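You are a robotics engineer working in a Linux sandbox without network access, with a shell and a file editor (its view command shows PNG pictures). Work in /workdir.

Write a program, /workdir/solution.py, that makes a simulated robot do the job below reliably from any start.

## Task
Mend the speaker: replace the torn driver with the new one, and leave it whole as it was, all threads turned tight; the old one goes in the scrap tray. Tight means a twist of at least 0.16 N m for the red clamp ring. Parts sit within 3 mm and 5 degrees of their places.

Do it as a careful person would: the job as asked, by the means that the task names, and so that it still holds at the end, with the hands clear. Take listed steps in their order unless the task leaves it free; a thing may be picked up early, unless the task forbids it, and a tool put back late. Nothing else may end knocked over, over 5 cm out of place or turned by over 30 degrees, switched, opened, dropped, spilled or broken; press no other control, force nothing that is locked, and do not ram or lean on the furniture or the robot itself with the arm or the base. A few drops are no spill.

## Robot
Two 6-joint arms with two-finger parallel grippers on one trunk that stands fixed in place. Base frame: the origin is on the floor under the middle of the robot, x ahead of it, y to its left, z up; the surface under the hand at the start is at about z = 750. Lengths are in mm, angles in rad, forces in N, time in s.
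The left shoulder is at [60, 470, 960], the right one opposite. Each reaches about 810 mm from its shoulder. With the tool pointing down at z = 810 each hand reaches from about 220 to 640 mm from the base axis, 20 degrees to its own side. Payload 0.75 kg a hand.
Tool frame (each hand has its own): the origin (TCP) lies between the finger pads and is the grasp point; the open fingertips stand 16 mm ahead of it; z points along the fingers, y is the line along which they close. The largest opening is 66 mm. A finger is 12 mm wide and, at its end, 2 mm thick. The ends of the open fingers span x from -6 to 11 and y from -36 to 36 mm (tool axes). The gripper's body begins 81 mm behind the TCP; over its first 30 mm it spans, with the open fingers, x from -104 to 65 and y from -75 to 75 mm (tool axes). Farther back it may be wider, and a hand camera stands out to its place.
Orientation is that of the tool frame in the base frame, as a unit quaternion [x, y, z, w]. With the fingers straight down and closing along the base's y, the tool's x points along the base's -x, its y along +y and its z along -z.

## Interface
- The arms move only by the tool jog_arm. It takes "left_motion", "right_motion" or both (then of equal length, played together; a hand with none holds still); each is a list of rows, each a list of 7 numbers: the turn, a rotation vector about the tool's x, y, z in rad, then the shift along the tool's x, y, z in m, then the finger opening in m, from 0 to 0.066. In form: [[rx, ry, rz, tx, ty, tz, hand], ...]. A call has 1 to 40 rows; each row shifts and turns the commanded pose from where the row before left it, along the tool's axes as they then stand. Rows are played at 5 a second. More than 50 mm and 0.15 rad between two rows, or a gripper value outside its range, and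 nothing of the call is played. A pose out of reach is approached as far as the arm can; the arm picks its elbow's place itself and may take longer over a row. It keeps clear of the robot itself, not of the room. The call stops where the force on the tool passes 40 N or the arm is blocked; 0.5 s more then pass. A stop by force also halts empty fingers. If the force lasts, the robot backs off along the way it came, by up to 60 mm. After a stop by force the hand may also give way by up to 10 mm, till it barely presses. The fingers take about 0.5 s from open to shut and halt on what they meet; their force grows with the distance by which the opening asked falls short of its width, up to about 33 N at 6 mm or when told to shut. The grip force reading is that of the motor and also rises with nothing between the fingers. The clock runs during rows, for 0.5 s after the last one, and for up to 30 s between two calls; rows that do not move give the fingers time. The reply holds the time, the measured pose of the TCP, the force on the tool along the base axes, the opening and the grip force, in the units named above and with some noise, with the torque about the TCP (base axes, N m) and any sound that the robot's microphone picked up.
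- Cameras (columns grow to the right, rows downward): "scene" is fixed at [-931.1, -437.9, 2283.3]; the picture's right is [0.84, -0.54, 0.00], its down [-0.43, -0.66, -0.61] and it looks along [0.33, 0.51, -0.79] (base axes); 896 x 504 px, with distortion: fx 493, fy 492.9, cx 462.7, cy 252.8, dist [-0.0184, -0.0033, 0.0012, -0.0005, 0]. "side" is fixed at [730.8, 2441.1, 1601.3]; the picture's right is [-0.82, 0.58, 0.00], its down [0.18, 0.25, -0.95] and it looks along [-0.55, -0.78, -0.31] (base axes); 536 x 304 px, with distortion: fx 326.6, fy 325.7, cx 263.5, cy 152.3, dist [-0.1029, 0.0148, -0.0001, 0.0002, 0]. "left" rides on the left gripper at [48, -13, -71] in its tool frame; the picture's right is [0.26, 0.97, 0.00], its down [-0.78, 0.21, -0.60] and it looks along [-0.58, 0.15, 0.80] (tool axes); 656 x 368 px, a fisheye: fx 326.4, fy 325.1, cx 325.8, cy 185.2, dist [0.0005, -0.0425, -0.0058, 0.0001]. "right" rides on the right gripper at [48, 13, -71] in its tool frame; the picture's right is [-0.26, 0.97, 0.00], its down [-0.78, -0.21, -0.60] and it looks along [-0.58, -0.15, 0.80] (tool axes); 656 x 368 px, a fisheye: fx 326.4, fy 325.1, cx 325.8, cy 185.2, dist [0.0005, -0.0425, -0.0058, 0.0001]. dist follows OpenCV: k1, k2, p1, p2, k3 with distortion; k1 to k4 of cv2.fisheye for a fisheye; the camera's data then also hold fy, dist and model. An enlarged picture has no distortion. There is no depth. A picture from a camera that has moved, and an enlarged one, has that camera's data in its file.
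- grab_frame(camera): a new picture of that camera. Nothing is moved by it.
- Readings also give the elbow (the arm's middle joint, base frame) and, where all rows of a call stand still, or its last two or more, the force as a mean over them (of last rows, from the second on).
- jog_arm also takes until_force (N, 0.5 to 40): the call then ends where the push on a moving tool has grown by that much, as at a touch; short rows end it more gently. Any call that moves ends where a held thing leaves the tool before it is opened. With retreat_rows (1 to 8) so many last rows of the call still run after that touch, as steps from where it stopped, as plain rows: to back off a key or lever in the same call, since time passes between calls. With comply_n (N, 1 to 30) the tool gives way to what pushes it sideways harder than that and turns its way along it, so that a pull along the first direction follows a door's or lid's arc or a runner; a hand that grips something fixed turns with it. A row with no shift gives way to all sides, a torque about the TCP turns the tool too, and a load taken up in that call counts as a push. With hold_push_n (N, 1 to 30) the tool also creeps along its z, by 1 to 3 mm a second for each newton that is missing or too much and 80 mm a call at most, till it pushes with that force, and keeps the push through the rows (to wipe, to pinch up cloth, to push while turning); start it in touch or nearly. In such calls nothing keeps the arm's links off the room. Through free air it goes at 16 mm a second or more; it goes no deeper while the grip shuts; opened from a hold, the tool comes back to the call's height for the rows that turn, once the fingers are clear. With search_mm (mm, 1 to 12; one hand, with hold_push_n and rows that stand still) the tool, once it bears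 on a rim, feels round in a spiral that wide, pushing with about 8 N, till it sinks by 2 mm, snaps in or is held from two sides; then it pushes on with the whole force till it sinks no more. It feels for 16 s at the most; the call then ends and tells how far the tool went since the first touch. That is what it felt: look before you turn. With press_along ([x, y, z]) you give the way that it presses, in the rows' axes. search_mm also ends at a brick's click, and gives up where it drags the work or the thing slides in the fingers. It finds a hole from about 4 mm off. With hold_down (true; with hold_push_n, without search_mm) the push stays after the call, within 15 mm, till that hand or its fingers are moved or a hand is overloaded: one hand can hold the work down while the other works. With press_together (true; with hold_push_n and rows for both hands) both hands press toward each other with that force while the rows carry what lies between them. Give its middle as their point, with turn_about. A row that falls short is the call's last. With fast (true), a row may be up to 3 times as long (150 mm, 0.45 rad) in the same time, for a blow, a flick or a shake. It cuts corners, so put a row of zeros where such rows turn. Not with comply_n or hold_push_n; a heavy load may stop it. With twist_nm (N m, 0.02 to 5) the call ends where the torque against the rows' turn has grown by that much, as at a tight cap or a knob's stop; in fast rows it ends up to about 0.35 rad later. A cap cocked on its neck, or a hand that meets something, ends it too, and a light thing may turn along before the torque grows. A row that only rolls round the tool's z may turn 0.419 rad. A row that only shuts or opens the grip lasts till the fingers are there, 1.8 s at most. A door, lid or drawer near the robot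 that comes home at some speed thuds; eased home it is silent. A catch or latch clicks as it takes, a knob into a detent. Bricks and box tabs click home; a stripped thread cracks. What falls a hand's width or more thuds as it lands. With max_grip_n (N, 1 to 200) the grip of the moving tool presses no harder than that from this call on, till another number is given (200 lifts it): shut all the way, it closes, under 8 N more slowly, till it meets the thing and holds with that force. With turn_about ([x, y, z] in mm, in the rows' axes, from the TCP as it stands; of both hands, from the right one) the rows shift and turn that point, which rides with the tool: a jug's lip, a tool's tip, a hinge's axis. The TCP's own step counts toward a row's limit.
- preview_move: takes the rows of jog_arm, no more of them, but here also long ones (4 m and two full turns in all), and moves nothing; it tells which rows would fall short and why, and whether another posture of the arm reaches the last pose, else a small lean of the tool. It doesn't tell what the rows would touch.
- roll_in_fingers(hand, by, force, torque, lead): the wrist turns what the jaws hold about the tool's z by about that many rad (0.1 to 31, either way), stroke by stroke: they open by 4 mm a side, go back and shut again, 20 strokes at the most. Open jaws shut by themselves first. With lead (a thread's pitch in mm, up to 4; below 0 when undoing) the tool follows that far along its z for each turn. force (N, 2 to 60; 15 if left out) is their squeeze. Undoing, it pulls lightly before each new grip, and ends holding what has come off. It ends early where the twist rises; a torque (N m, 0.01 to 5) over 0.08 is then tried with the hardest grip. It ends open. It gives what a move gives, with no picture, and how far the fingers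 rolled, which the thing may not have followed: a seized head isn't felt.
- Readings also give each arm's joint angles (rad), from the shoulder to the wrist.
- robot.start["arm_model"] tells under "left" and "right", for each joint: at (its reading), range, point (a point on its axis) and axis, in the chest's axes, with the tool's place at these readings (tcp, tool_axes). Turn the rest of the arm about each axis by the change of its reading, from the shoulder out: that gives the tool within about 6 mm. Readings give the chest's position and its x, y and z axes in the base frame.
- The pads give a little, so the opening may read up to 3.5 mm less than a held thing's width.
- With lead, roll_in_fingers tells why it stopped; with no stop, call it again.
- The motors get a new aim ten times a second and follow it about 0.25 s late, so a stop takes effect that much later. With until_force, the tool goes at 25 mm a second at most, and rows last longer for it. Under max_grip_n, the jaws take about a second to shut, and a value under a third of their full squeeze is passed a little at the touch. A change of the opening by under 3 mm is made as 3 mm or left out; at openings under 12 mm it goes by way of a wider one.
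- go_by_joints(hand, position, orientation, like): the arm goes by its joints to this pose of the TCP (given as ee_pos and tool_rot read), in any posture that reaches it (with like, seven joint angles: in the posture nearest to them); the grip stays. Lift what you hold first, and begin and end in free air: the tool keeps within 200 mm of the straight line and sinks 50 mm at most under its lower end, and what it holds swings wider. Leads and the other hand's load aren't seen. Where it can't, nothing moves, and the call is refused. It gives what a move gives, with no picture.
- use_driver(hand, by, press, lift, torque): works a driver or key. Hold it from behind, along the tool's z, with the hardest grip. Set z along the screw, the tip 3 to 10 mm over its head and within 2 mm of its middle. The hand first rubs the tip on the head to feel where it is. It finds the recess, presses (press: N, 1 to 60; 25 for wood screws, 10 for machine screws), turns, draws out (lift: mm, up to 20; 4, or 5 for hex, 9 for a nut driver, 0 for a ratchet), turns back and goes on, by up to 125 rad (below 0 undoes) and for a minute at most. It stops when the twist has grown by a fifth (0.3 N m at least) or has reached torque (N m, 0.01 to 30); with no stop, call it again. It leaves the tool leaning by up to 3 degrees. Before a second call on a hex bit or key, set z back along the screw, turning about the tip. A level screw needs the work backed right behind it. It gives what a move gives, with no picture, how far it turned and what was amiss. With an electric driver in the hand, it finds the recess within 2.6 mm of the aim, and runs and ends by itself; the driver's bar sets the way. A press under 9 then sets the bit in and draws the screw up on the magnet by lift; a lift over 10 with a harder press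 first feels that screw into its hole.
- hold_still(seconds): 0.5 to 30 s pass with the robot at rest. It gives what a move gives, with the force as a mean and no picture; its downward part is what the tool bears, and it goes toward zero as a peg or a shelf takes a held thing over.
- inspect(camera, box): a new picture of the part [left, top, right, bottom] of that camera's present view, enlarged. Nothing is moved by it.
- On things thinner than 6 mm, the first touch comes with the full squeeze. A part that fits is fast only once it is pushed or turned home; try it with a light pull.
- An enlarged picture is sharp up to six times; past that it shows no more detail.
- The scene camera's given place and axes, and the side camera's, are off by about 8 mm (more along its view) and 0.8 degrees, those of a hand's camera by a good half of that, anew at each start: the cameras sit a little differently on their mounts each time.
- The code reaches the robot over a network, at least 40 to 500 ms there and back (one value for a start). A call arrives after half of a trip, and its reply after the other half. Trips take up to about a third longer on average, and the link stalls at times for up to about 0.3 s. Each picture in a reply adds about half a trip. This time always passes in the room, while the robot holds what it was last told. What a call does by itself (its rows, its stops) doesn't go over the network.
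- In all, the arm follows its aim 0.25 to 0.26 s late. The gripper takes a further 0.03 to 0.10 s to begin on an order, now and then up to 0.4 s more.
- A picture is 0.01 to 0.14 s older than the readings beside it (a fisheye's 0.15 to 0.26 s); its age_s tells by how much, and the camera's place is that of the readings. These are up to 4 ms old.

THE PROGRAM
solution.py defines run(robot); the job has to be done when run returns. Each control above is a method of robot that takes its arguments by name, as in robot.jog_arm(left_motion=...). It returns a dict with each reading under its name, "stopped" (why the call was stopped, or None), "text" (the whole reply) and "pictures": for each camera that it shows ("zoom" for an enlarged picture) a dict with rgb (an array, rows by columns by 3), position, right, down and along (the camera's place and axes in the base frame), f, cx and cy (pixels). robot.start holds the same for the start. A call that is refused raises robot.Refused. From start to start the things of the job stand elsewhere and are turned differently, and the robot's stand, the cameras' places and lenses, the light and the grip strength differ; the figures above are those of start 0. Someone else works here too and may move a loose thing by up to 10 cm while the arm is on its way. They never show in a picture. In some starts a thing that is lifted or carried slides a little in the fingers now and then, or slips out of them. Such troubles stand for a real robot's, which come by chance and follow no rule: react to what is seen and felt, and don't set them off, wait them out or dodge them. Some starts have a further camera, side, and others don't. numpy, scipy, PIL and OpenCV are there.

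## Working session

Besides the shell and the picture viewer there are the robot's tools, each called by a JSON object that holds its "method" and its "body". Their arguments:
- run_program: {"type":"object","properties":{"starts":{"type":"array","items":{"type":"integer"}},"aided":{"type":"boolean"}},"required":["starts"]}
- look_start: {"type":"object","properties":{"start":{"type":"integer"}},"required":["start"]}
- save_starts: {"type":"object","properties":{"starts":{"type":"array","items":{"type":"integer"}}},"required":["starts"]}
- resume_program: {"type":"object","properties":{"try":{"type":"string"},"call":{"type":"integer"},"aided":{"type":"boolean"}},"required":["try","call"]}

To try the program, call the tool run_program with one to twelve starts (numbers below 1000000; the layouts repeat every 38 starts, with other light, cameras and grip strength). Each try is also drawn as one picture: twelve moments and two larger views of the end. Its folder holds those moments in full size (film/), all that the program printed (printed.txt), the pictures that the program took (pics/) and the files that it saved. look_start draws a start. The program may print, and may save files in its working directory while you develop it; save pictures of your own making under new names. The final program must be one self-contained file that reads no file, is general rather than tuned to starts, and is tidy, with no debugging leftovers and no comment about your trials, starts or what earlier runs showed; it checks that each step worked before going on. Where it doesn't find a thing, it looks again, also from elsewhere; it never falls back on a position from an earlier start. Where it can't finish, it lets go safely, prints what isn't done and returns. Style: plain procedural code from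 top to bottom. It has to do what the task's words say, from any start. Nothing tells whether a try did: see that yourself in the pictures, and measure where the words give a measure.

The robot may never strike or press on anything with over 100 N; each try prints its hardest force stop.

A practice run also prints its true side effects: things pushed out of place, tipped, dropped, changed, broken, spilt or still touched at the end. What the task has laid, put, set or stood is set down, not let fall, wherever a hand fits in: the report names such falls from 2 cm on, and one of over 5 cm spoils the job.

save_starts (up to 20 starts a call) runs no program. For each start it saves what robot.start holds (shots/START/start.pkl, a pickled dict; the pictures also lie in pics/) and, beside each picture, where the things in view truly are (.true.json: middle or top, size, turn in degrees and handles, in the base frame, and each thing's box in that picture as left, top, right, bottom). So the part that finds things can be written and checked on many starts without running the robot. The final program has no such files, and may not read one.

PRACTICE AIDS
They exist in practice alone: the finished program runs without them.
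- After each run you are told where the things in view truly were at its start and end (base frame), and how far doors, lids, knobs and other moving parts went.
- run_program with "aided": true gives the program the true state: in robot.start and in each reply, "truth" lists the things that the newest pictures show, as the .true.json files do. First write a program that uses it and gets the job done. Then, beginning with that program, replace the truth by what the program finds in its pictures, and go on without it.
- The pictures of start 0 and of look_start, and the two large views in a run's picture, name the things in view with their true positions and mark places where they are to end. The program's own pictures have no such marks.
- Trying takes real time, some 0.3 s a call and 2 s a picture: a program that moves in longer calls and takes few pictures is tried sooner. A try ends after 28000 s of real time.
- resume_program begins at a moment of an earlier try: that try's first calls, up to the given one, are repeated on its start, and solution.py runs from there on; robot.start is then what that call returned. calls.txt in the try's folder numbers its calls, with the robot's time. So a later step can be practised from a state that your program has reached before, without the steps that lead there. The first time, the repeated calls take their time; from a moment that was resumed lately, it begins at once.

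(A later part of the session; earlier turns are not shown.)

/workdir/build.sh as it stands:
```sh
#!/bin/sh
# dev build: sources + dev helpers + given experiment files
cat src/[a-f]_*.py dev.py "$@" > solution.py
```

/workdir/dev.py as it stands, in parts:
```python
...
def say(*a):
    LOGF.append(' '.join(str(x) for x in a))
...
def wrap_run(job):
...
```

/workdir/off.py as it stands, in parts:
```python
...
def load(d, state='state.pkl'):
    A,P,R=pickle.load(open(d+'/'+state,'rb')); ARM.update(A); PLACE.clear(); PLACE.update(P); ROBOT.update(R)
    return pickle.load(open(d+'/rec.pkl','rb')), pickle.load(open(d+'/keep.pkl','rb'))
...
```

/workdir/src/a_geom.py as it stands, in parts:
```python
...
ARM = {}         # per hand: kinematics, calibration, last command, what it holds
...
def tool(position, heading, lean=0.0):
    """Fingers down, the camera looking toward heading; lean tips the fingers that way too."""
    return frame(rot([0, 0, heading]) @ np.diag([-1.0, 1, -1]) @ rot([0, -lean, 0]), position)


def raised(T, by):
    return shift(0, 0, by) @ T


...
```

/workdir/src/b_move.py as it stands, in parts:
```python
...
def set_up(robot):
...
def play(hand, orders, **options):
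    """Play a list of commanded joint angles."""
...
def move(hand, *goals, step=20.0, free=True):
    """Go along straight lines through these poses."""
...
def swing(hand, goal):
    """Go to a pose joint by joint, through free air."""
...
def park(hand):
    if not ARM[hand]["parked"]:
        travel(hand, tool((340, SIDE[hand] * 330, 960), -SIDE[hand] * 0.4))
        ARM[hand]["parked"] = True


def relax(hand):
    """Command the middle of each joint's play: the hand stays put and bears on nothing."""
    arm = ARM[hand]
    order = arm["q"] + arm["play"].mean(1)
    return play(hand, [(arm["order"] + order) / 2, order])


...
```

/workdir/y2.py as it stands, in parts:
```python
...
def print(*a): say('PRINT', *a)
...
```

```bash
cd /workdir; cat > y4.py <<'EOF'
def job(robot):
    set_up(robot); park('right'); h = 'left'; a = ARM[h]
    for r in (570, 450):
        b = -0.8; G = tool((60 + r * np.cos(b), 470 + r * np.sin(b), 860), b)
        swing(h, raised(G, 15)); move(h, G, step=5)
        for j, d, n in ((1, 0.005, 9), (2, 0.003, 10), (4, 0.002, 8)):
            relax(h); q0 = a['q'].copy(); o0 = a['order'].copy(); out = []
            for k in list(range(1, n + 1)) + list(range(n - 1, -n - 1, -1)) + list(range(-n + 1, 1)):
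                o = o0.copy(); o[j] += k * d; play(h, [o])
                out.append('%.0f:%.0f' % (1000 * (o[j] - q0[j]), 1000 * (a['q'][j] - q0[j])))
            say(r, 'joint', j, ' '.join(out), 'others', (1000 * (a['q'] - q0)).round())
run = wrap_run(job)
EOF
./build.sh y4.py; cat > /tmp/t.py <<'EOF'
import pickle,numpy as np,sys
np.set_printoptions(precision=0,suppress=True,linewidth=200)
R=pickle.load(open('/workdir/runs/%s/rec.pkl'%sys.argv[1],'rb')); h=sys.argv[4] if len(sys.argv)>4 else 'left'
J=[0,1,3,4,5,6]
for a,b,c in zip(R,R[1:],R[2:]):
    if int(sys.argv[2])<=b['call']<=int(sys.argv[3]):
        q0=np.array(a[h+'_joint angles'])[J]; q1=np.array(b[h+'_joint angles'])[J]
        o0=b['order'][h]; o1=c['order'][h]
        print(b['call'],'dt %.1f'%(b['time']-a['time']),'dorder',1000*(o1-o0),'dq',1000*(q1-q0),'lead',1000*(o1-q1),b[h+'_ee_pos'],b[h+'_force'])
EOF
cp /tmp/t.py leads.py; python leads.py 020_start33 12 20; python leads.py 020_start22 40 52
```

```text
12 dt 1.8 dorder [  3.  40.  -0.   2. -11.   2.] dq [  0.  23.  -2.   3. -16.  -2.] lead [-1. 13. -4. -8.  2.  6.] [418.1, 92.9, 840.3] [-10.8, 11.0, -0.2]
13 dt 2.0 dorder [ -4.  29.  -1.   3. -17.  -2.] dq [ -2.  23.   0.   0. -16.   4.] lead [-3. 19. -4. -5.  0.  0.] [418.8, 92.7, 828.9] [-3.3, 3.0, 2.8]
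14 dt 3.4 dorder [ -86.  240. -624.   -9.  373. -781.] dq [ -87.  262. -641.   -7.  381. -781.] lead [-1. -3. 12. -6. -7.  1.] [497.5, 86.0, 870.0] [5.3, -5.9, 2.2]
15 dt 1.2 dorder [-19. -89. 138.   7. -89. -18.] dq [-19. -56. 142.   5. -93. -19.] lead [ -1. -36.   9.  -5.  -4.   2.] [498.3, 97.9, 859.9] [18.4, -16.3, -0.8]
16 dt 1.4 dorder [  2.  47.  31.  -6. -39.  12.] dq [  0.  -2.  45.  -1. -45.  13.] lead [  1.  13.  -6. -10.   3.   1.] [497.5, 99.3, 846.8] [0.9, -0.4, 2.2]
17 dt 1.4 dorder [ -1. -49.   2.   4.  -9. -12.] dq [ 0. -7.  0.  3. -9. -9.] lead [  0. -29.  -4.  -9.   3.  -2.] [499.1, 97.0, 851.1] [16.6, -14.9, -1.9]
18 dt 1.2 dorder [-4. 20. -0.  3.  9.  5.] dq [-2.  0. -2.  0. 12. -2.] lead [-1. -9. -2. -6. -0.  5.] [498.2, 99.3, 851.6] [-7.3, 5.3, -2.8]
19 dt 1.2 dorder [ 4. -0. -2. -0. -7. -2.] dq [  0.   0.   2.   2. -12.  -2.] lead [ 3. -9. -6. -8.  5.  5.] [499.9, 98.0, 851.0] [3.6, -1.9, 0.0]
40 dt 1.2 dorder [-0.  0. -5. -0. 19.  0.] dq [ 0. -2. -2.  0.  4.  0.] lead [ -1. -10.   3.   1.   4.   2.] [387.4, 65.7, 850.1] [2.1, -2.9, -2.2]
41 dt 1.6 dorder [  0.  34.  -1.   0. -20.  -0.] dq [  0.  12.   2.   0. -14.   0.] lead [-0. 12.  0.  1. -2.  2.] [388.5, 64.4, 843.8] [-1.3, 0.1, 3.3]
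42 dt 2.4 dorder [ -0.  28.   0.  -0. -18.   0.] dq [  0.  30.  -2.   0. -18.   0.] lead [-1. 11.  3.  1. -2.  2.] [388.3, 64.8, 828.1] [-6.9, 7.5, 3.6]
43 dt 3.5 dorder [-277.   82. -327.   -5.  228. -246.] dq [-276.   89. -326.    0.  227. -245.] lead [-1.  4.  2. -4. -1.  1.] [516.0, 148.4, 874.6] [-16.9, 10.8, -2.0]
44 dt 1.5 dorder [  -2.  105. -167.   -1.   62.    1.] dq [  -3.  108. -174.    1.   67.   -3.] lead [-0.  1.  9. -6. -6.  6.] [531.0, 139.0, 864.9] [-13.7, 9.9, 0.0]
45 dt 1.6 dorder [  4.   7.  49.  -2. -52.   3.] dq [  5.  12.  22.  -1. -35.   5.] lead [ -1.  -4.  36.  -7. -23.   3.] [530.3, 137.0, 851.6] [3.0, -1.8, 3.5]
46 dt 1.4 dorder [ -6. -12. -23.   6.  27.  -1.] dq [-3.  0.  0.  5.  5.  0.] lead [ -4. -16.  13.  -6.  -1.   2.] [529.5, 137.9, 851.1] [2.0, -2.5, -1.4]
47 dt 1.2 dorder [-3.  1.  0.  5. -8. -8.] dq [-4.  2. -5.  3.  3. -2.] lead [ -3. -17.  19.  -4. -12.  -4.] [530.5, 138.9, 852.4] [-4.7, 2.5, -1.1]
48 dt 1.2 dorder [-1.  0. -5.  3. 13.  5.] dq [-2. -2.  2.  0.  0. -2.] lead [ -2. -15.  12.  -1.   2.   3.] [531.4, 140.0, 852.4] [6.8, -5.2, 0.9]
49 dt 1.2 dorder [ 4. -1.  2. -0.  0. -2.] dq [0. 0. 0. 0. 0. 0.] lead [  3. -16.  13.  -1.   2.   1.] [530.9, 139.6, 852.3] [-0.2, -0.2, -1.3]
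50 dt 1.8 dorder [  0.  32.   0.   0. -26.  -0.] dq [  0.  11.   0.   4. -17.   0.] lead [ 3.  6. 14. -4. -7.  1.] [532.4, 137.9, 845.7] [3.0, -2.9, 4.1]
51 dt 2.6 dorder [ -3.  26.   0.   4. -16.   0.] dq [  0.  23.   5.   5. -19.  -1.] lead [ 0.  9.  9. -6. -4.  2.] [532.0, 137.0, 832.0] [3.3, -3.0, 4.6]
52 dt 4.2 dorder [ -25. -639.  950.  -19. -357.  961.] dq [ -26. -604.  946.  -17. -356.  946.] lead [  1. -26.  12.  -7.  -6.  17.] [420.3, 233.3, 874.6] [10.8, -8.7, -1.9]
```

{"method": "run_program", "body": {"starts": [33], "aided": true}}

```text
start 33: the program ran to its end; ended at 193 s after 227 calls; force stops 0; side effects: none; picture: runs/021_start33/film.png
truly, at the start (base frame, mm): black speaker housing middle [405.0, -137.0, 777.0], turned -116.0 degrees; new driver middle [317.0, 13.0, 769.0], turned -79.0 degrees; grey speaker grille middle [405.0, -137.0, 800.0], turned -116.0 degrees; scrap top [408.0, -306.0, 761.0], turned -90.0 degrees; scrap tray middle [408.0, -306.0, 768.0], turned -90.0 degrees; teal kit board middle [438.0, -96.0, 758.0], turned -90.0 degrees; leaflet middle [741.0, -113.0, 883.0], turned -88.0 degrees
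truly, at the end (base frame, mm): black speaker housing middle [405.0, -137.0, 777.0], turned -116.0 degrees; new driver middle [317.0, 13.0, 769.0], turned -79.0 degrees; grey speaker grille middle [405.0, -137.0, 800.0], turned -116.0 degrees; scrap top [408.0, -306.0, 761.0], turned -90.0 degrees; scrap tray middle [408.0, -306.0, 768.0], turned -90.0 degrees; teal kit board middle [438.0, -96.0, 758.0], turned -90.0 degrees; yellow cloth middle [704.0, 322.0, 772.0], its own corners [[594.0, 291.0, 751.0], [718.0, 285.0, 751.0], [748.0, 402.0, 751.0], [675.0, 268.0, 772.0]], 18% lying open; leaflet middle [741.0, -113.0, 883.0], turned -88.0 degrees; coils carton middle [608.0, 334.0, 556.0], turned -91.0 degrees
```

```bash
cd /workdir; cat runs/021_start33/log.txt
```

```text
570 joint 1 -7:-1 -2:-1 3:-0 8:-1 13:3 18:4 23:5 28:7 33:19 28:23 23:22 18:23 13:23 8:23 3:22 -2:21 -7:21 -12:19 -17:13 -22:9 -27:8 -32:7 -37:4 -42:-11 -47:-13 -52:-17 -57:-19 -52:-21 -47:-22 -42:-22 -37:-22 -32:-24 -27:-23 -22:-23 -17:-23 -12:-23 others [ -0. -23.   2.   5.   4.   0.]
570 joint 2 18:7 21:12 24:11 27:22 30:22 33:21 36:22 39:23 42:36 45:41 42:47 39:43 36:33 33:32 30:24 27:22 24:20 21:19 18:9 15:9 12:2 9:3 6:3 3:0 -0:-5 -3:-7 -6:-7 -9:-14 -12:-10 -15:-12 -12:-10 -9:-3 -6:9 -3:9 -0:10 3:13 6:13 9:2 12:2 15:11 others [  0.  -3.  11.   1. -10.  -0.]
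570 joint 4 8:-0 10:12 12:12 14:10 16:11 18:10 20:10 22:10 20:14 18:17 16:20 14:19 12:14 10:14 8:14 6:13 4:13 2:13 0:13 -2:-0 -4:-1 -6:-2 -8:-2 -10:-13 -8:-13 -6:-12 -4:-13 -2:-12 0:-8 2:-1 4:-0 6:-3 others [ 0. -4. -1.  2. -3.  0.]
450 joint 1 -1:-0 4:-0 9:-0 14:1 19:2 24:9 29:11 34:20 39:23 34:23 29:24 24:23 19:23 14:23 9:23 4:22 -1:22 -6:21 -11:13 -16:9 -21:6 -26:-5 -31:-8 -36:-13 -41:-18 -46:-24 -51:-27 -46:-27 -41:-28 -36:-28 -31:-29 -26:-29 -21:-29 -16:-29 -11:-28 -6:-27 others [  1. -27.  -3.  -0.   1.   3.]
450 joint 2 2:-0 5:-0 8:-0 11:3 14:7 17:7 20:11 23:17 26:19 29:19 26:19 23:19 20:19 17:17 14:12 11:8 8:8 5:2 2:-1 -1:-1 -4:-2 -7:-3 -10:-13 -13:-13 -16:-15 -19:-15 -22:-20 -25:-20 -28:-24 -31:-27 -28:-28 -25:-28 -22:-19 -19:-17 -16:-16 -13:-17 -10:-16 -7:-16 -4:-8 -1:-7 others [ 2. -8. -7.  0. -4. -0.]
450 joint 4 2:-0 4:2 6:2 8:2 10:9 12:10 14:10 16:17 14:17 12:17 10:17 8:17 6:16 4:16 2:7 -0:7 -2:4 -4:4 -6:4 -8:4 -10:2 -12:-1 -14:-2 -16:-6 -14:-6 -12:-7 -10:-9 -8:-8 -6:-8 -4:-8 -2:-8 -0:-1 others [ 0. -5. -4. -4. -1.  0.]
```

```bash
cd /workdir && ls && cat build.sh && wc -l src/*.py && cat src/a_geom.py src/b_move.py
```

```text
base.py
build.sh
cam.py
dev.py
e1.py
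e2.py
e3.py
fit1.py
fit2.py
fit3.py
fit4.py
fit5.py
fit6.py
kin.py
last.sh
leads.py
mont.py
off.py
old
pics
plan_test.py
runs
shots
solution.py
src
start0
tmp
view.py
vis.py
x1.py
x2.py
x3.py
x4.py
x5.py
x6.py
x7.py
x_common.py
y1.py
y2.py
y3.py
y4.py
#!/bin/sh
# dev build: sources + dev helpers + given experiment files
cat src/[a-f]_*.py dev.py "$@" > solution.py
  188 src/a_geom.py
  193 src/b_move.py
  221 src/c_vis.py
  263 src/d_find.py
  186 src/e_plan.py
  375 src/f_job.py
 1426 total
"""Mend the speaker: grille off, clamp ring off, driver swapped, ring tight, grille on.

Lengths are in mm, angles in rad; poses are 4 x 4 matrices in the base frame.
"""
import cv2
import numpy as np
from scipy.spatial import ConvexHull
from scipy.spatial.transform import Rotation

HANDS = ("left", "right")
SIDE = {"left": 1, "right": -1}
OTHER = {"left": "right", "right": "left"}
UP = np.array([0.0, 0.0, 1.0])
MAT = 757.0      # height of the work mat
TRAVEL = 865.0   # from this height on an empty hand passes over everything on the mat

ROBOT = {}       # the robot and its newest readings
ARM = {}         # per hand: kinematics, calibration, last command, what it holds
PLACE = {}       # per standing thing: the pose of the middle of its top face


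class Mishap(Exception):
    """A step did not work out; it is tried anew after another look."""


# ---------------------------------------------------------------- geometry

def rot(v):
    return cv2.Rodrigues(np.asarray(v, float))[0]


def rotvec(R):
    return Rotation.from_matrix(R[:3, :3]).as_rotvec()


def frame(R=np.eye(3), t=(0, 0, 0)):
    T = np.eye(4)
    T[:3, :3], T[:3, 3] = R, t
    return T


def shift(x, y, z):
    return frame(t=(x, y, z))


def upright(x, y, z, yaw=0.0):
    return frame(rot([0, 0, yaw]), (x, y, z))


def inv(T):
    return frame(T[:3, :3].T, -T[:3, :3].T @ T[:3, 3])


def put(T, points):
    return np.asarray(points, float) @ T[:3, :3].T + T[:3, 3]


def nudge(x):
    return frame(rot(x[3:6]), x[:3])


def gap_between(A, B):
    """The shift and turn that lead from pose A to pose B, in A's axes."""
    D = inv(A) @ B
    return np.r_[D[:3, 3], rotvec(D)]


def yaw_of(T):
    return np.arctan2(T[1, 0], T[0, 0])


def tilt_of(T):
    return np.arccos(np.clip(T[2, 2], -1, 1))


def wrap(angle):
    return (angle + np.pi) % (2 * np.pi) - np.pi


def tool(position, heading, lean=0.0):
    """Fingers down, the camera looking toward heading; lean tips the fingers that way too."""
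    return frame(rot([0, 0, heading]) @ np.diag([-1.0, 1, -1]) @ rot([0, -lean, 0]), position)


def raised(T, by):
    return shift(0, 0, by) @ T


def aloft(T):
    return raised(T, max(0.0, TRAVEL - T[2, 3]))


def level(T):
    return upright(*T[:3, 3], yaw_of(T))


def distance(A, B):
    return np.linalg.norm(A[:2, 3] - B[:2, 3])


def between(A, B, s):
    R = A[:3, :3] @ rot(s * rotvec(A[:3, :3].T @ B[:3, :3]))
    return frame(R, (1 - s) * A[:3, 3] + s * B[:3, 3])


# ---------------------------------------------------------------- kinematics

JOINTS = [0, 1, 3, 4, 5, 6]
SPAN, REACH = 606.0, 588.0   # from shoulder to wrist: with the arm straight, and at most in work
MOUNT = {"left": frame(rot([-0.544, -0.4183, 1.2641]), (48, -12.8, -70.7)),
         "right": frame(rot([-0.4484, -0.5822, 1.759]), (48, 12.8, -70.7))}


def square_up(R):
    U, _, Vt = np.linalg.svd(np.asarray(R, float))
    return U @ Vt


def forward(hand, q):
    """The tool's pose and its Jacobian at these joint angles."""
    arm = ARM[hand]
    R, t = np.eye(3), np.zeros(3)
    points, axes = np.zeros((6, 3)), np.zeros((6, 3))
    for j in range(6):
        points[j], axes[j] = R @ arm["point"][j] + t, R @ arm["axis"][j]
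        R = R @ rot(arm["axis"][j] * (q[j] - arm["at"][j]))
        t = points[j] - R @ arm["point"][j]
    T = frame(R, t) @ arm["tool"]
    return T, np.vstack([np.cross(axes, T[:3, 3] - points).T, axes.T])


def true_tool(hand, q, fault=None):
    """Where the tool really is at these motor angles, given the joints' offsets and sag."""
    fault = ARM[hand]["fault"] if fault is None else fault
    return forward(hand, q + fault[:6] + fault[6:12] * forward(hand, q)[1][2] / 500)


def true_camera(hand, q, fault=None):
    fault = ARM[hand]["fault"] if fault is None else fault
    return true_tool(hand, q, fault)[0] @ ARM[hand]["mount"] @ nudge(fault[12:])


def solve(hand, goal, q, model=true_tool):
    """The motor angles near q that bring the tool to goal, and by how much they miss it."""
    q, scale = np.array(q, float), np.array([1, 1, 1, 200, 200, 200])
    low, high = ARM[hand]["range"].T
    for _ in range(40):
        T, J = model(hand, q)
        miss = scale * np.r_[goal[:3, 3] - T[:3, 3], rotvec(goal[:3, :3] @ T[:3, :3].T)]
        if np.linalg.norm(miss) < 0.01:
            break
        J = J * scale[:, None]
        step = np.linalg.solve(J.T @ J + 4 * np.eye(6), J.T @ miss)
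        q = np.clip(q + step * min(1, 0.4 / np.abs(step).max()), low + 0.03, high - 0.03)
    return q, np.linalg.norm(miss)


def stretch(hand, goal):
    """How far the wrist is from the shoulder."""
    return np.linalg.norm(put(goal, [0, 0, -200]) - ARM[hand]["point"][1])


def bearing(hand, T):
    """The direction from the shoulder to a pose."""
    x, y = T[:2, 3] - ARM[hand]["point"][0, :2]
    return np.arctan2(y, x)


def easy(hand, goal):
    """Whether a pose lies well within reach, with the wrist bent and not wound up."""
    length = stretch(hand, goal)
    if not 240 < length < REACH:
        return False
    wrist = goal @ shift(0, 0, -200)
    slope = np.arcsin((wrist[2, 3] - ARM[hand]["point"][1, 2]) / length) - np.arccos(length / SPAN)
    _, across, along = goal[:3, :3].T @ rot([0, 0, bearing(hand, wrist)]) @ rot([0, -slope, 0])
    hinge = np.cross([1, 0, 0], along)
    hinge /= np.linalg.norm(hinge) + 1e-9
    return 0.33 < np.arccos(along[0]) < 2.0 and hinge[1] > 0 and hinge @ across > -0.9


def posture(hand, goal):
    """The elbow-up, unflipped posture for a pose, or None if there is none."""
    radial = bearing(hand, goal @ shift(0, 0, -200))
    twist = wrap(np.arctan2(-goal[0, 1], goal[1, 1]) - radial)
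    seed = [radial * ARM[hand]["axis"][0][2], 0.55, 1.2, 0, 1.3, SIDE[hand] * np.clip(twist, -2.9, 2.9)]
    q, miss = solve(hand, goal, seed)
    return q if miss < 0.1 and q[4] > 0.15 and abs(q[3]) < 2 else None


# ---------------------------------------------------------------- moving
# The joints are soft and stick. Each is commanded a little ahead of where it is to go.

PLAY = np.array([[-3, 3], [-32, 11], [-8, 8], [-3, 4], [-7, 2], [-4, 5]]) / 1000  # backward, forward
STIFFNESS = np.array([90, 200, 200, 12, 40, 11.0])                                # N m per rad


def read(reply):
    """Note a reply's readings."""
    ROBOT["reply"] = reply
    for hand, arm in ARM.items():
        q = np.array(reply[hand + "_joint angles"])[JOINTS]
        T, J = forward(hand, q)
        miss = np.array(reply[hand + "_ee_pos"]) - T[:3, 3]
        arm["q"] = q + J[:3].T @ np.linalg.solve(J[:3] @ J[:3].T + 150.0 ** 2 * np.eye(3), miss)
        arm["width"] = reply[hand + "_finger_gap"]
    return reply


def set_up(robot):
    start = robot.start
    for store in (ROBOT, ARM, PLACE):
        store.clear()
    ROBOT.update(robot=robot, lens={hand: start["pictures"][hand] for hand in HANDS}, sightings=[])
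    chest = np.array([0, 0, start["chest position"][2]])
    for hand in HANDS:
        model = start["arm_model"][hand]
        axis = np.array(model["axis"])[JOINTS]
        ARM[hand] = {"at": np.array(model["at"])[JOINTS], "range": np.array(model["range"])[JOINTS],
                     "point": np.array(model["point"])[JOINTS] + chest,
                     "axis": axis / np.linalg.norm(axis, axis=1)[:, None],
                     "tool": frame(square_up(model["tool_axes"]).T, model["tcp"] + chest),
                     "fault": np.zeros(18), "mount": MOUNT[hand], "play": PLAY.copy(),
                     "opening": 66.0, "holds": None, "grasp": None, "parked": False}
    read(start)
    for arm in ARM.values():
        arm["order"] = arm["q"].copy()


def where(hand):
    return true_tool(hand, ARM[hand]["q"])[0]


def play(hand, orders, **options):
    """Play a list of commanded joint angles."""
    arm = ARM[hand]
    arm["parked"] = False
    for first in range(0, len(orders), 40):
        poses = [forward(hand, q)[0] for q in [arm["order"], *orders[first:first + 40]]]
        steps = [gap_between(a, b) for a, b in zip(poses, poses[1:])]
        rows = [[*step[3:].tolist(), *(step[:3] / 1000).tolist(), arm["opening"] / 1000] for step in steps]
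        reply = read(ROBOT["robot"].jog_arm(**{hand + "_motion": rows}, **options))
        arm["order"] = arm["q"].copy() if reply["stopped"] else orders[first:first + 40][-1]
        if arm["holds"] and arm["width"] < WIDTH[arm["holds"]] - 5:
            raise Mishap("the %s slipped out of the fingers" % arm["holds"])
        if reply["stopped"]:
            break
    return reply


def follow(hand, path, free=True):
    """Make the joints follow a path in spite of their friction; in free air, learn that friction."""
    arm = ARM[hand]
    low, high = arm["play"].T
    orders, way, rest = [], np.zeros(6), path[0]
    for q in path[1:]:
        moving = np.abs(q - rest) > 0.0005
        way, rest = np.where(moving, np.sign(q - rest), way), np.where(moving, q, rest)
        lead = (low + high) / 2 + way * (high - low) / 2
        orders += [rest + lead] if orders else [path[0] + lead, rest + lead]
    reply = play(hand, orders + orders[-1:])
    for j in np.flatnonzero(way) if free and not reply["stopped"] else ():
        end = int(way[j] > 0)
        change = 0.5 * np.clip(rest[j] - arm["q"][j], -0.015, 0.015)
        arm["play"][j, end] += change
        if arm["play"][j, 1] - arm["play"][j, 0] < 0.5 * np.ptp(PLAY[j]):
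            arm["play"][j, 1 - end] += change
    arm["play"] = np.clip(arm["play"], PLAY - 0.03, PLAY + 0.03)
    return reply


def move(hand, *goals, step=20.0, free=True):
    """Go along straight lines through these poses."""
    path, T = [ARM[hand]["q"]], where(hand)
    for goal in goals:
        gap = gap_between(T, goal)
        count = int(max(np.linalg.norm(gap[:3]) / step, np.linalg.norm(gap[3:]) / 0.09)) + 1
        for k in range(1, count + 1):
            path.append(solve(hand, between(T, goal, k / count), path[-1])[0])
        T = goal
    return follow(hand, path, free)


def creep(hand, goal, step=2.5, free=False):
    """Go a short way by waist, shoulder and wrist alone: the elbow moves in jerks too coarse for that."""
    path, start = [ARM[hand]["q"]], where(hand)
    count = int(np.linalg.norm(goal[:3, 3] - start[:3, 3]) / step) + 1
    for k in range(1, count + 1):
        q = path[-1].copy()
        T, J = true_tool(hand, q)
        J, miss = J[:3, [0, 1, 4]], between(start, goal, k / count)[:3, 3] - T[:3, 3]
        q[[0, 1, 4]] += np.linalg.solve(J.T @ J + 20 ** 2 * np.eye(3), J.T @ miss)
        path.append(q)
    turn = gap_between(true_tool(hand, path[-1])[0], goal)[5]
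    if free and abs(turn) > 0.005:
        path[-1][5] -= turn * roll_sense(hand)
    return follow(hand, path, free)


def settle(hand, goal, within, height=2.5):
    """Correct a hand in free air until it is this close to the goal sideways, and in height."""
    for _ in range(6):
        T = where(hand)
        above, turn = T[2, 3] - goal[2, 3], np.abs(gap_between(T, goal)[3:])
        if above > 8:
            raise Mishap("the hand came down on something")
        if turn[:2].max() > 0.02:
            move(hand, goal, step=5)
        elif distance(T, goal) > within or abs(above) > height or turn[2] > 0.01:
            creep(hand, raised(goal, above) if abs(above) < height else goal, free=True)
        else:
            break


def swing(hand, goal):
    """Go to a pose joint by joint, through free air."""
    start, end = ARM[hand]["q"], posture(hand, goal)
    if end is None:
        raise Mishap("a pose is out of the %s hand's reach" % hand)
    count = 2
    while True:
        path = list(np.linspace(start, end, count))
        poses = [forward(hand, q)[0] for q in path]
        steps = np.array([gap_between(a, b) for a, b in zip(poses, poses[1:])])
        excess = np.linalg.norm(steps.reshape(-1, 2, 3) / [[25], [0.12]], axis=2).max()
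        if excess <= 1:
            return follow(hand, path)
        count = int(count * excess) + 1


def travel(hand, goal):
    """Take an empty hand up, over and down to a pose."""
    if where(hand)[2, 3] < TRAVEL - 10:
        move(hand, aloft(where(hand)), step=12)
    swing(hand, aloft(goal))
    if goal[2, 3] < TRAVEL:
        move(hand, goal, step=12)


def park(hand):
    if not ARM[hand]["parked"]:
        travel(hand, tool((340, SIDE[hand] * 330, 960), -SIDE[hand] * 0.4))
        ARM[hand]["parked"] = True


def relax(hand):
    """Command the middle of each joint's play: the hand stays put and bears on nothing."""
    arm = ARM[hand]
    order = arm["q"] + arm["play"].mean(1)
    return play(hand, [(arm["order"] + order) / 2, order])


def bear_down(hand, force):
    """Press straight down on what the hand touches."""
    arm = ARM[hand]
    J = forward(hand, arm["q"])[1]
    way = np.sign(np.linalg.solve(J, [0, 0, -1, 0, 0, 0])) * [0, 1, 0, 0, 0, 0]
    order = arm["q"] + arm["play"].mean(1) + way * np.ptp(arm["play"], axis=1) / 2 - force * J[2] / 1000 / STIFFNESS
    return play(hand, list(np.linspace(arm["order"], order, 5)[1:]) + [order])


def grip(hand, opening):
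    ARM[hand]["opening"] = float(opening)
    play(hand, [ARM[hand]["order"]])
    return ARM[hand]["width"]


def roll(hand, angle, step, **options):
    """Roll the wrist alone to this angle; above 0 lies anticlockwise, seen from above."""
    arm = ARM[hand]
    order = np.r_[arm["order"][:5], angle * roll_sense(hand)]
    count = int(abs(order[5] - arm["order"][5]) / step) + 1
    return play(hand, list(np.linspace(arm["order"], order, count + 1)[1:]) + [order], **options)


def roll_sense(hand):
    return np.sign(forward(hand, ARM[hand]["q"])[1][5, 5])


def rolled(hand):
    return ARM[hand]["q"][5] * roll_sense(hand)
```

```bash
cd /workdir && cat src/c_vis.py
```

```text
# ---------------------------------------------------------------- pictures

def pixels(picture, X):
    """Pixels of points given in the camera's axes."""
    X = np.atleast_2d(X)
    if picture.get("model") == "fisheye":
        r = np.hypot(X[:, 0], X[:, 1]) + 1e-9
        angle = np.arctan2(r, X[:, 2])
        scale = angle * np.polyval([*picture["dist"][::-1], 1], angle ** 2) / r
    else:
        scale = 1 / np.maximum(X[:, 2], 1e-3)
    return np.c_[picture["cx"] + picture["f"] * X[:, 0] * scale,
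                 picture["cy"] + picture.get("fy", picture["f"]) * X[:, 1] * scale]


def sample(image, uv):
    uv = uv.astype(np.float32)
    return cv2.remap(image, uv[..., 0], uv[..., 1], cv2.INTER_LINEAR, borderMode=cv2.BORDER_REPLICATE)


def unseen(picture, uv):
    """Which pixels lie outside the picture or behind the hand."""
    size = np.array(picture["hidden"].shape[::-1])
    outside = ((uv < 2) | (uv > size - 3)).any(-1)
    outside |= np.hypot(uv[..., 0] - picture["cx"], uv[..., 1] - picture["cy"]) > 0.98 * picture["f"]
    return outside | (sample(picture["hidden"], uv) > 0)


def finger_corners(width, side):
    corners = np.array([[9.1, 0, 16], [-0.95, 0, 16], [9.1, 1.5, 16.25], [-0.95, 1.5, 16.25],
                        [13.65, 2.8, -14], [-11.2, 2.8, -14], [15.05, 15.05, -14], [-9.2, 15.05, -14]])
    return (corners + [0, width / 2, 0]) * [1, side, 1]


def cover(picture, points):
    """Mark what lies behind the hull of these points (camera's axes) as hidden."""
    s = np.linspace(0, 1, 6)[:, None, None, None]
    X = (points[:, None] * s + points[None] * (1 - s)).reshape(-1, 3)
    uv = np.clip(pixels(picture, X[X[:, 2] > 8]), -3000, 3000).astype(np.int32)
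    if len(uv) > 2:
        hull = cv2.convexHull(uv)
        cv2.fillConvexPoly(picture["hidden"], hull, 1)
        cv2.polylines(picture["hidden"], [hull], True, 1, 5)


def develop(picture, hand, fingers=True):
    arm = ARM[hand]
    picture = dict(picture, hand=hand, q=arm["q"].copy())
    picture["soft"] = cv2.GaussianBlur(picture["rgb"].astype(np.float32), (0, 0), 0.8)
    picture["hidden"] = np.zeros(picture["rgb"].shape[:2], np.uint8)
    for side in (1, -1) if fingers else ():
        corners = finger_corners(arm["width"], side)
        corners[4:] += 1.3 * (corners[4:] - corners[:4])
        cover(picture, put(inv(arm["mount"]), corners))
    return picture


def eye(picture):
    return true_camera(picture["hand"], picture["q"])


def photo(hand):
    return develop(ROBOT["robot"].grab_frame(camera=hand)["pictures"][hand], hand)


# ---------------------------------------------------------------- fitting outlines
# An outline is a table of edge samples: point, tangent, outward direction, and the
# mix of red, green and blue that grows from inside to outside.

def straight(a, b, outward, colour, step=2.0, trim=1.5):
    a, b = np.array(a, float), np.array(b, float)
    length = np.linalg.norm(b - a)
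    trim = min(trim, length / 3)
    s = np.linspace(trim, length - trim, max(2, int(length / step)))[:, None] / length
    return np.hstack([a + (b - a) * s, np.tile([*(b - a) / length, *outward, *colour], (len(s), 1))])


def circle(radius, colour, count=60):
    angle = np.arange(count) * 2 * np.pi / count
    out = np.c_[np.cos(angle), np.sin(angle), 0 * angle]
    return np.hstack([out * radius, np.cross(UP, out), out, np.tile(colour, (count, 1))])


def rectangle(a, b, colour, trim=2.5):
    return np.vstack([straight([-a, s * b, 0], [a, s * b, 0], [0, s, 0], colour, trim=trim) for s in (1, -1)]
                     + [straight([s * a, -b, 0], [s * a, b, 0], [s, 0, 0], colour, trim=trim) for s in (1, -1)])


def silhouette(corners, viewer, colour, step=2.0, trim=1.5, open_end=()):
    rays = corners - viewer
    ahead = (rays / np.linalg.norm(rays, axis=1)[:, None]).mean(0)
    across = np.linalg.svd(ahead[None])[2][1:]
    ring = ConvexHull(rays @ across.T / (rays @ ahead)[:, None]).vertices
    parts = []
    for i, j in zip(ring, np.roll(ring, -1)):
        if i not in open_end or j not in open_end:
            normal = np.cross(rays[i], rays[j])
            normal *= -np.sign(normal @ ahead) / np.linalg.norm(normal)
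            parts.append(straight(corners[i], corners[j], normal, colour, step, trim))
    return np.vstack(parts)


def find_edges(picture, T, outline, reach, least):
    """For each sample: the strongest edge across it within reach (mm), its normal, whether found, whether in view."""
    X = put(T, outline[:, :3])
    uv = pixels(picture, X)
    along = pixels(picture, put(T, outline[:, :3] + 0.05 * outline[:, 3:6])) - uv
    along /= np.linalg.norm(along, axis=1)[:, None] + 1e-12
    normal = np.c_[along[:, 1], -along[:, 0]]
    outward = pixels(picture, put(T, outline[:, :3] + 0.05 * outline[:, 6:9])) - uv
    normal *= np.where((outward * normal).sum(1) < 0, -1, 1)[:, None]
    half = int(np.ceil(max(2.5, reach * picture["f"] / np.median(np.linalg.norm(X, axis=1))))) + 2
    steps = np.arange(-half, half + 1)
    spots = uv[:, None] + steps[None, :, None] * normal[:, None]
    colours = sum(sample(picture["soft"], spots + k * along[:, None]) for k in range(-2, 3)) / 5
    slope = np.gradient((colours * outline[:, None, 9:12]).sum(2), axis=1)
    blind = unseen(picture, spots)
    k = np.argmax((np.where(blind, 0, slope) * (1 - 0.5 * (steps / half) ** 2))[:, 1:-1], 1) + 1
    i = np.arange(len(k))
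    a, b, c = slope[i, k - 1], slope[i, k], slope[i, k + 1]
    in_view = ~blind[:, half] & (X[:, 2] > 5)
    found = in_view & (b >= least) & (b >= a) & (b >= c) & ~blind[i, k]
    offset = steps[k] + 0.5 * (a - c) / np.minimum(a - 2 * b + c, -1e-6)
    return uv + offset[:, None] * normal, normal, found, in_view


def fit(picture, guess, shape, reaches, doubt, least=2.0, prior=None):
    """Fit a shape (a function of the viewer's place that gives its outline); poses are in the camera's axes."""
    T, prior = guess, guess if prior is None else prior
    hold = np.asarray(doubt, float) ** -2
    for reach in reaches:
        outline = shape(inv(T)[:3, 3])
        edges, normal, found, in_view = find_edges(picture, T, outline, reach, least)
        if found.sum() < 12:
            return {"pose": T, "match": 0.0, "shown": 0.0, "outline": outline}
        points, edges, normal = outline[found, :3], edges[found], normal[found]
        per_mm = picture["f"] / np.median(np.linalg.norm(put(T, points), axis=1))
        for share in (0.5, 0.35, 0.25, 0.2, 0.15, 0.15):
            r, *moved = [((pixels(picture, put(T @ nudge(d), points)) - edges) * normal).sum(1)
                         for d in np.vstack([np.zeros(6), 1e-4 * np.eye(6)])]
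            J = (np.array(moved) - r).T / 1e-4
            width = max(0.5, share * reach * per_mm)
            weight = (1 + (r / width) ** 2) ** -2 / (2 * width) ** 2
            firmness = J.T @ (J * weight[:, None])
            T = T @ nudge(-np.linalg.solve(firmness + np.diag(hold),
                                           J.T @ (weight * r) + hold * gap_between(prior, T)))
    close = np.abs(r) < max(1.0, 0.35 * per_mm)
    return {"pose": T, "match": close.sum() / in_view.sum(), "shown": in_view.mean(),
            "firmness": firmness, "outline": outline}


def find_mount(picture):
    """Find the camera's true place on the hand from the fingers' outlines."""
    hand = picture["hand"]

    def fingers(viewer):
        return np.vstack([silhouette(finger_corners(ARM[hand]["width"], side), viewer, (0.33, 0.33, 0.33),
                                     0.7, 0.7, (4, 5, 6, 7)) for side in (1, -1)])

    given = inv(MOUNT[hand])
    fits = [fit(picture, given @ shift(x, y, 0), fingers, (6, 4, 2, 1, 0.5), [5] * 3 + [0.006] * 3, prior=given)
            for x in (0, -6, 6) for y in (0, -6, 6)]
    best = max(fits, key=lambda f: f["match"])
    if best["match"] > 0.6:
        ARM[hand]["mount"] = inv(best["pose"])
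    return best["match"]


# ---------------------------------------------------------------- calibration
# A hand's fault holds six joint offsets, six sags and what is left of its camera's misplacement.

FAULT_SIZE = np.array([0.02, 0.02, 0.02, 0.06, 0.03, 0.06, 1e-5, 0.01, 0.01, 0.01, 0.01, 1e-5,
                       0.3, 0.3, 0.3, 0.004, 0.004, 0.004])
SIGHT_NOISE = np.array([0.25, 0.25, 0.3, 0.002, 0.002, 0.002])


def spot_pose(spot):
    return upright(spot[0], spot[1], MAT + HEIGHT["speaker"], spot[2])


def add_sighting(picture, result, spot):
    """Note a sighting of the closed speaker, which stands at spot (x, y, yaw)."""
    spread = np.linalg.inv(result["firmness"] * 4 + np.diag([1e-4] * 3 + [1e-2] * 3)) + np.diag(SIGHT_NOISE ** 2)
    ROBOT["sightings"].append({"hand": picture["hand"], "q": picture["q"], "pose": result["pose"], "spot": spot,
                               "weight": np.linalg.cholesky(np.linalg.inv(spread)).T})


def adjust():
    """Fit both arms' faults and the speaker's spots to all sightings."""
    spots = {id(sight["spot"]): sight["spot"] for sight in ROBOT["sightings"]}
    hold = np.r_[FAULT_SIZE, FAULT_SIZE, np.tile([1e3, 1e3, 10], len(spots))] ** -2
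    for rounds in range(7):
        normal, pull = np.diag(hold), np.zeros(len(hold))
        pull[:36] = hold[:36] * np.r_[ARM["left"]["fault"], ARM["right"]["fault"]]
        for sight in ROBOT["sightings"]:
            r, J = sight_error(sight)
            first = 36 + 3 * list(spots).index(id(sight["spot"]))
            columns = np.r_[18 * HANDS.index(sight["hand"]) + np.arange(18), first + np.arange(3)]
            trust = 1 if rounds < 3 else 1 / (1 + r @ r / 30)
            normal[np.ix_(columns, columns)] += trust * J.T @ J
            pull[columns] += trust * J.T @ r
        step = -np.linalg.solve(normal, pull)
        for k, hand in enumerate(HANDS):
            ARM[hand]["fault"] = ARM[hand]["fault"] + step[18 * k:18 * k + 18]
        for k, spot in enumerate(spots.values()):
            spot += step[36 + 3 * k:39 + 3 * k]


def sight_error(sight):
    """A sighting's weighted error, and how the hand's fault and the thing's place change it."""
    hand, q = sight["hand"], sight["q"]
    T, J = true_tool(hand, q)
    camera, thing = true_camera(hand, q), spot_pose(sight["spot"])
    R, view = thing[:3, :3], camera[:3, :3]
    joints = np.vstack([J[:3] + np.cross(J[3:].T, thing[:3, 3] - T[:3, 3]).T, J[3:]])
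    mount = np.block([[view, np.cross(view.T, thing[:3, 3] - camera[:3, 3]).T], [np.zeros((3, 3)), view]])
    moves = np.hstack([-joints, -joints * J[2] / 500, -mount, np.eye(6)[:, [0, 1, 5]]])
    moves = np.vstack([R.T @ moves[:3], R.T @ moves[3:]])
    return sight["weight"] @ gap_between(camera @ sight["pose"], thing), sight["weight"] @ moves
```

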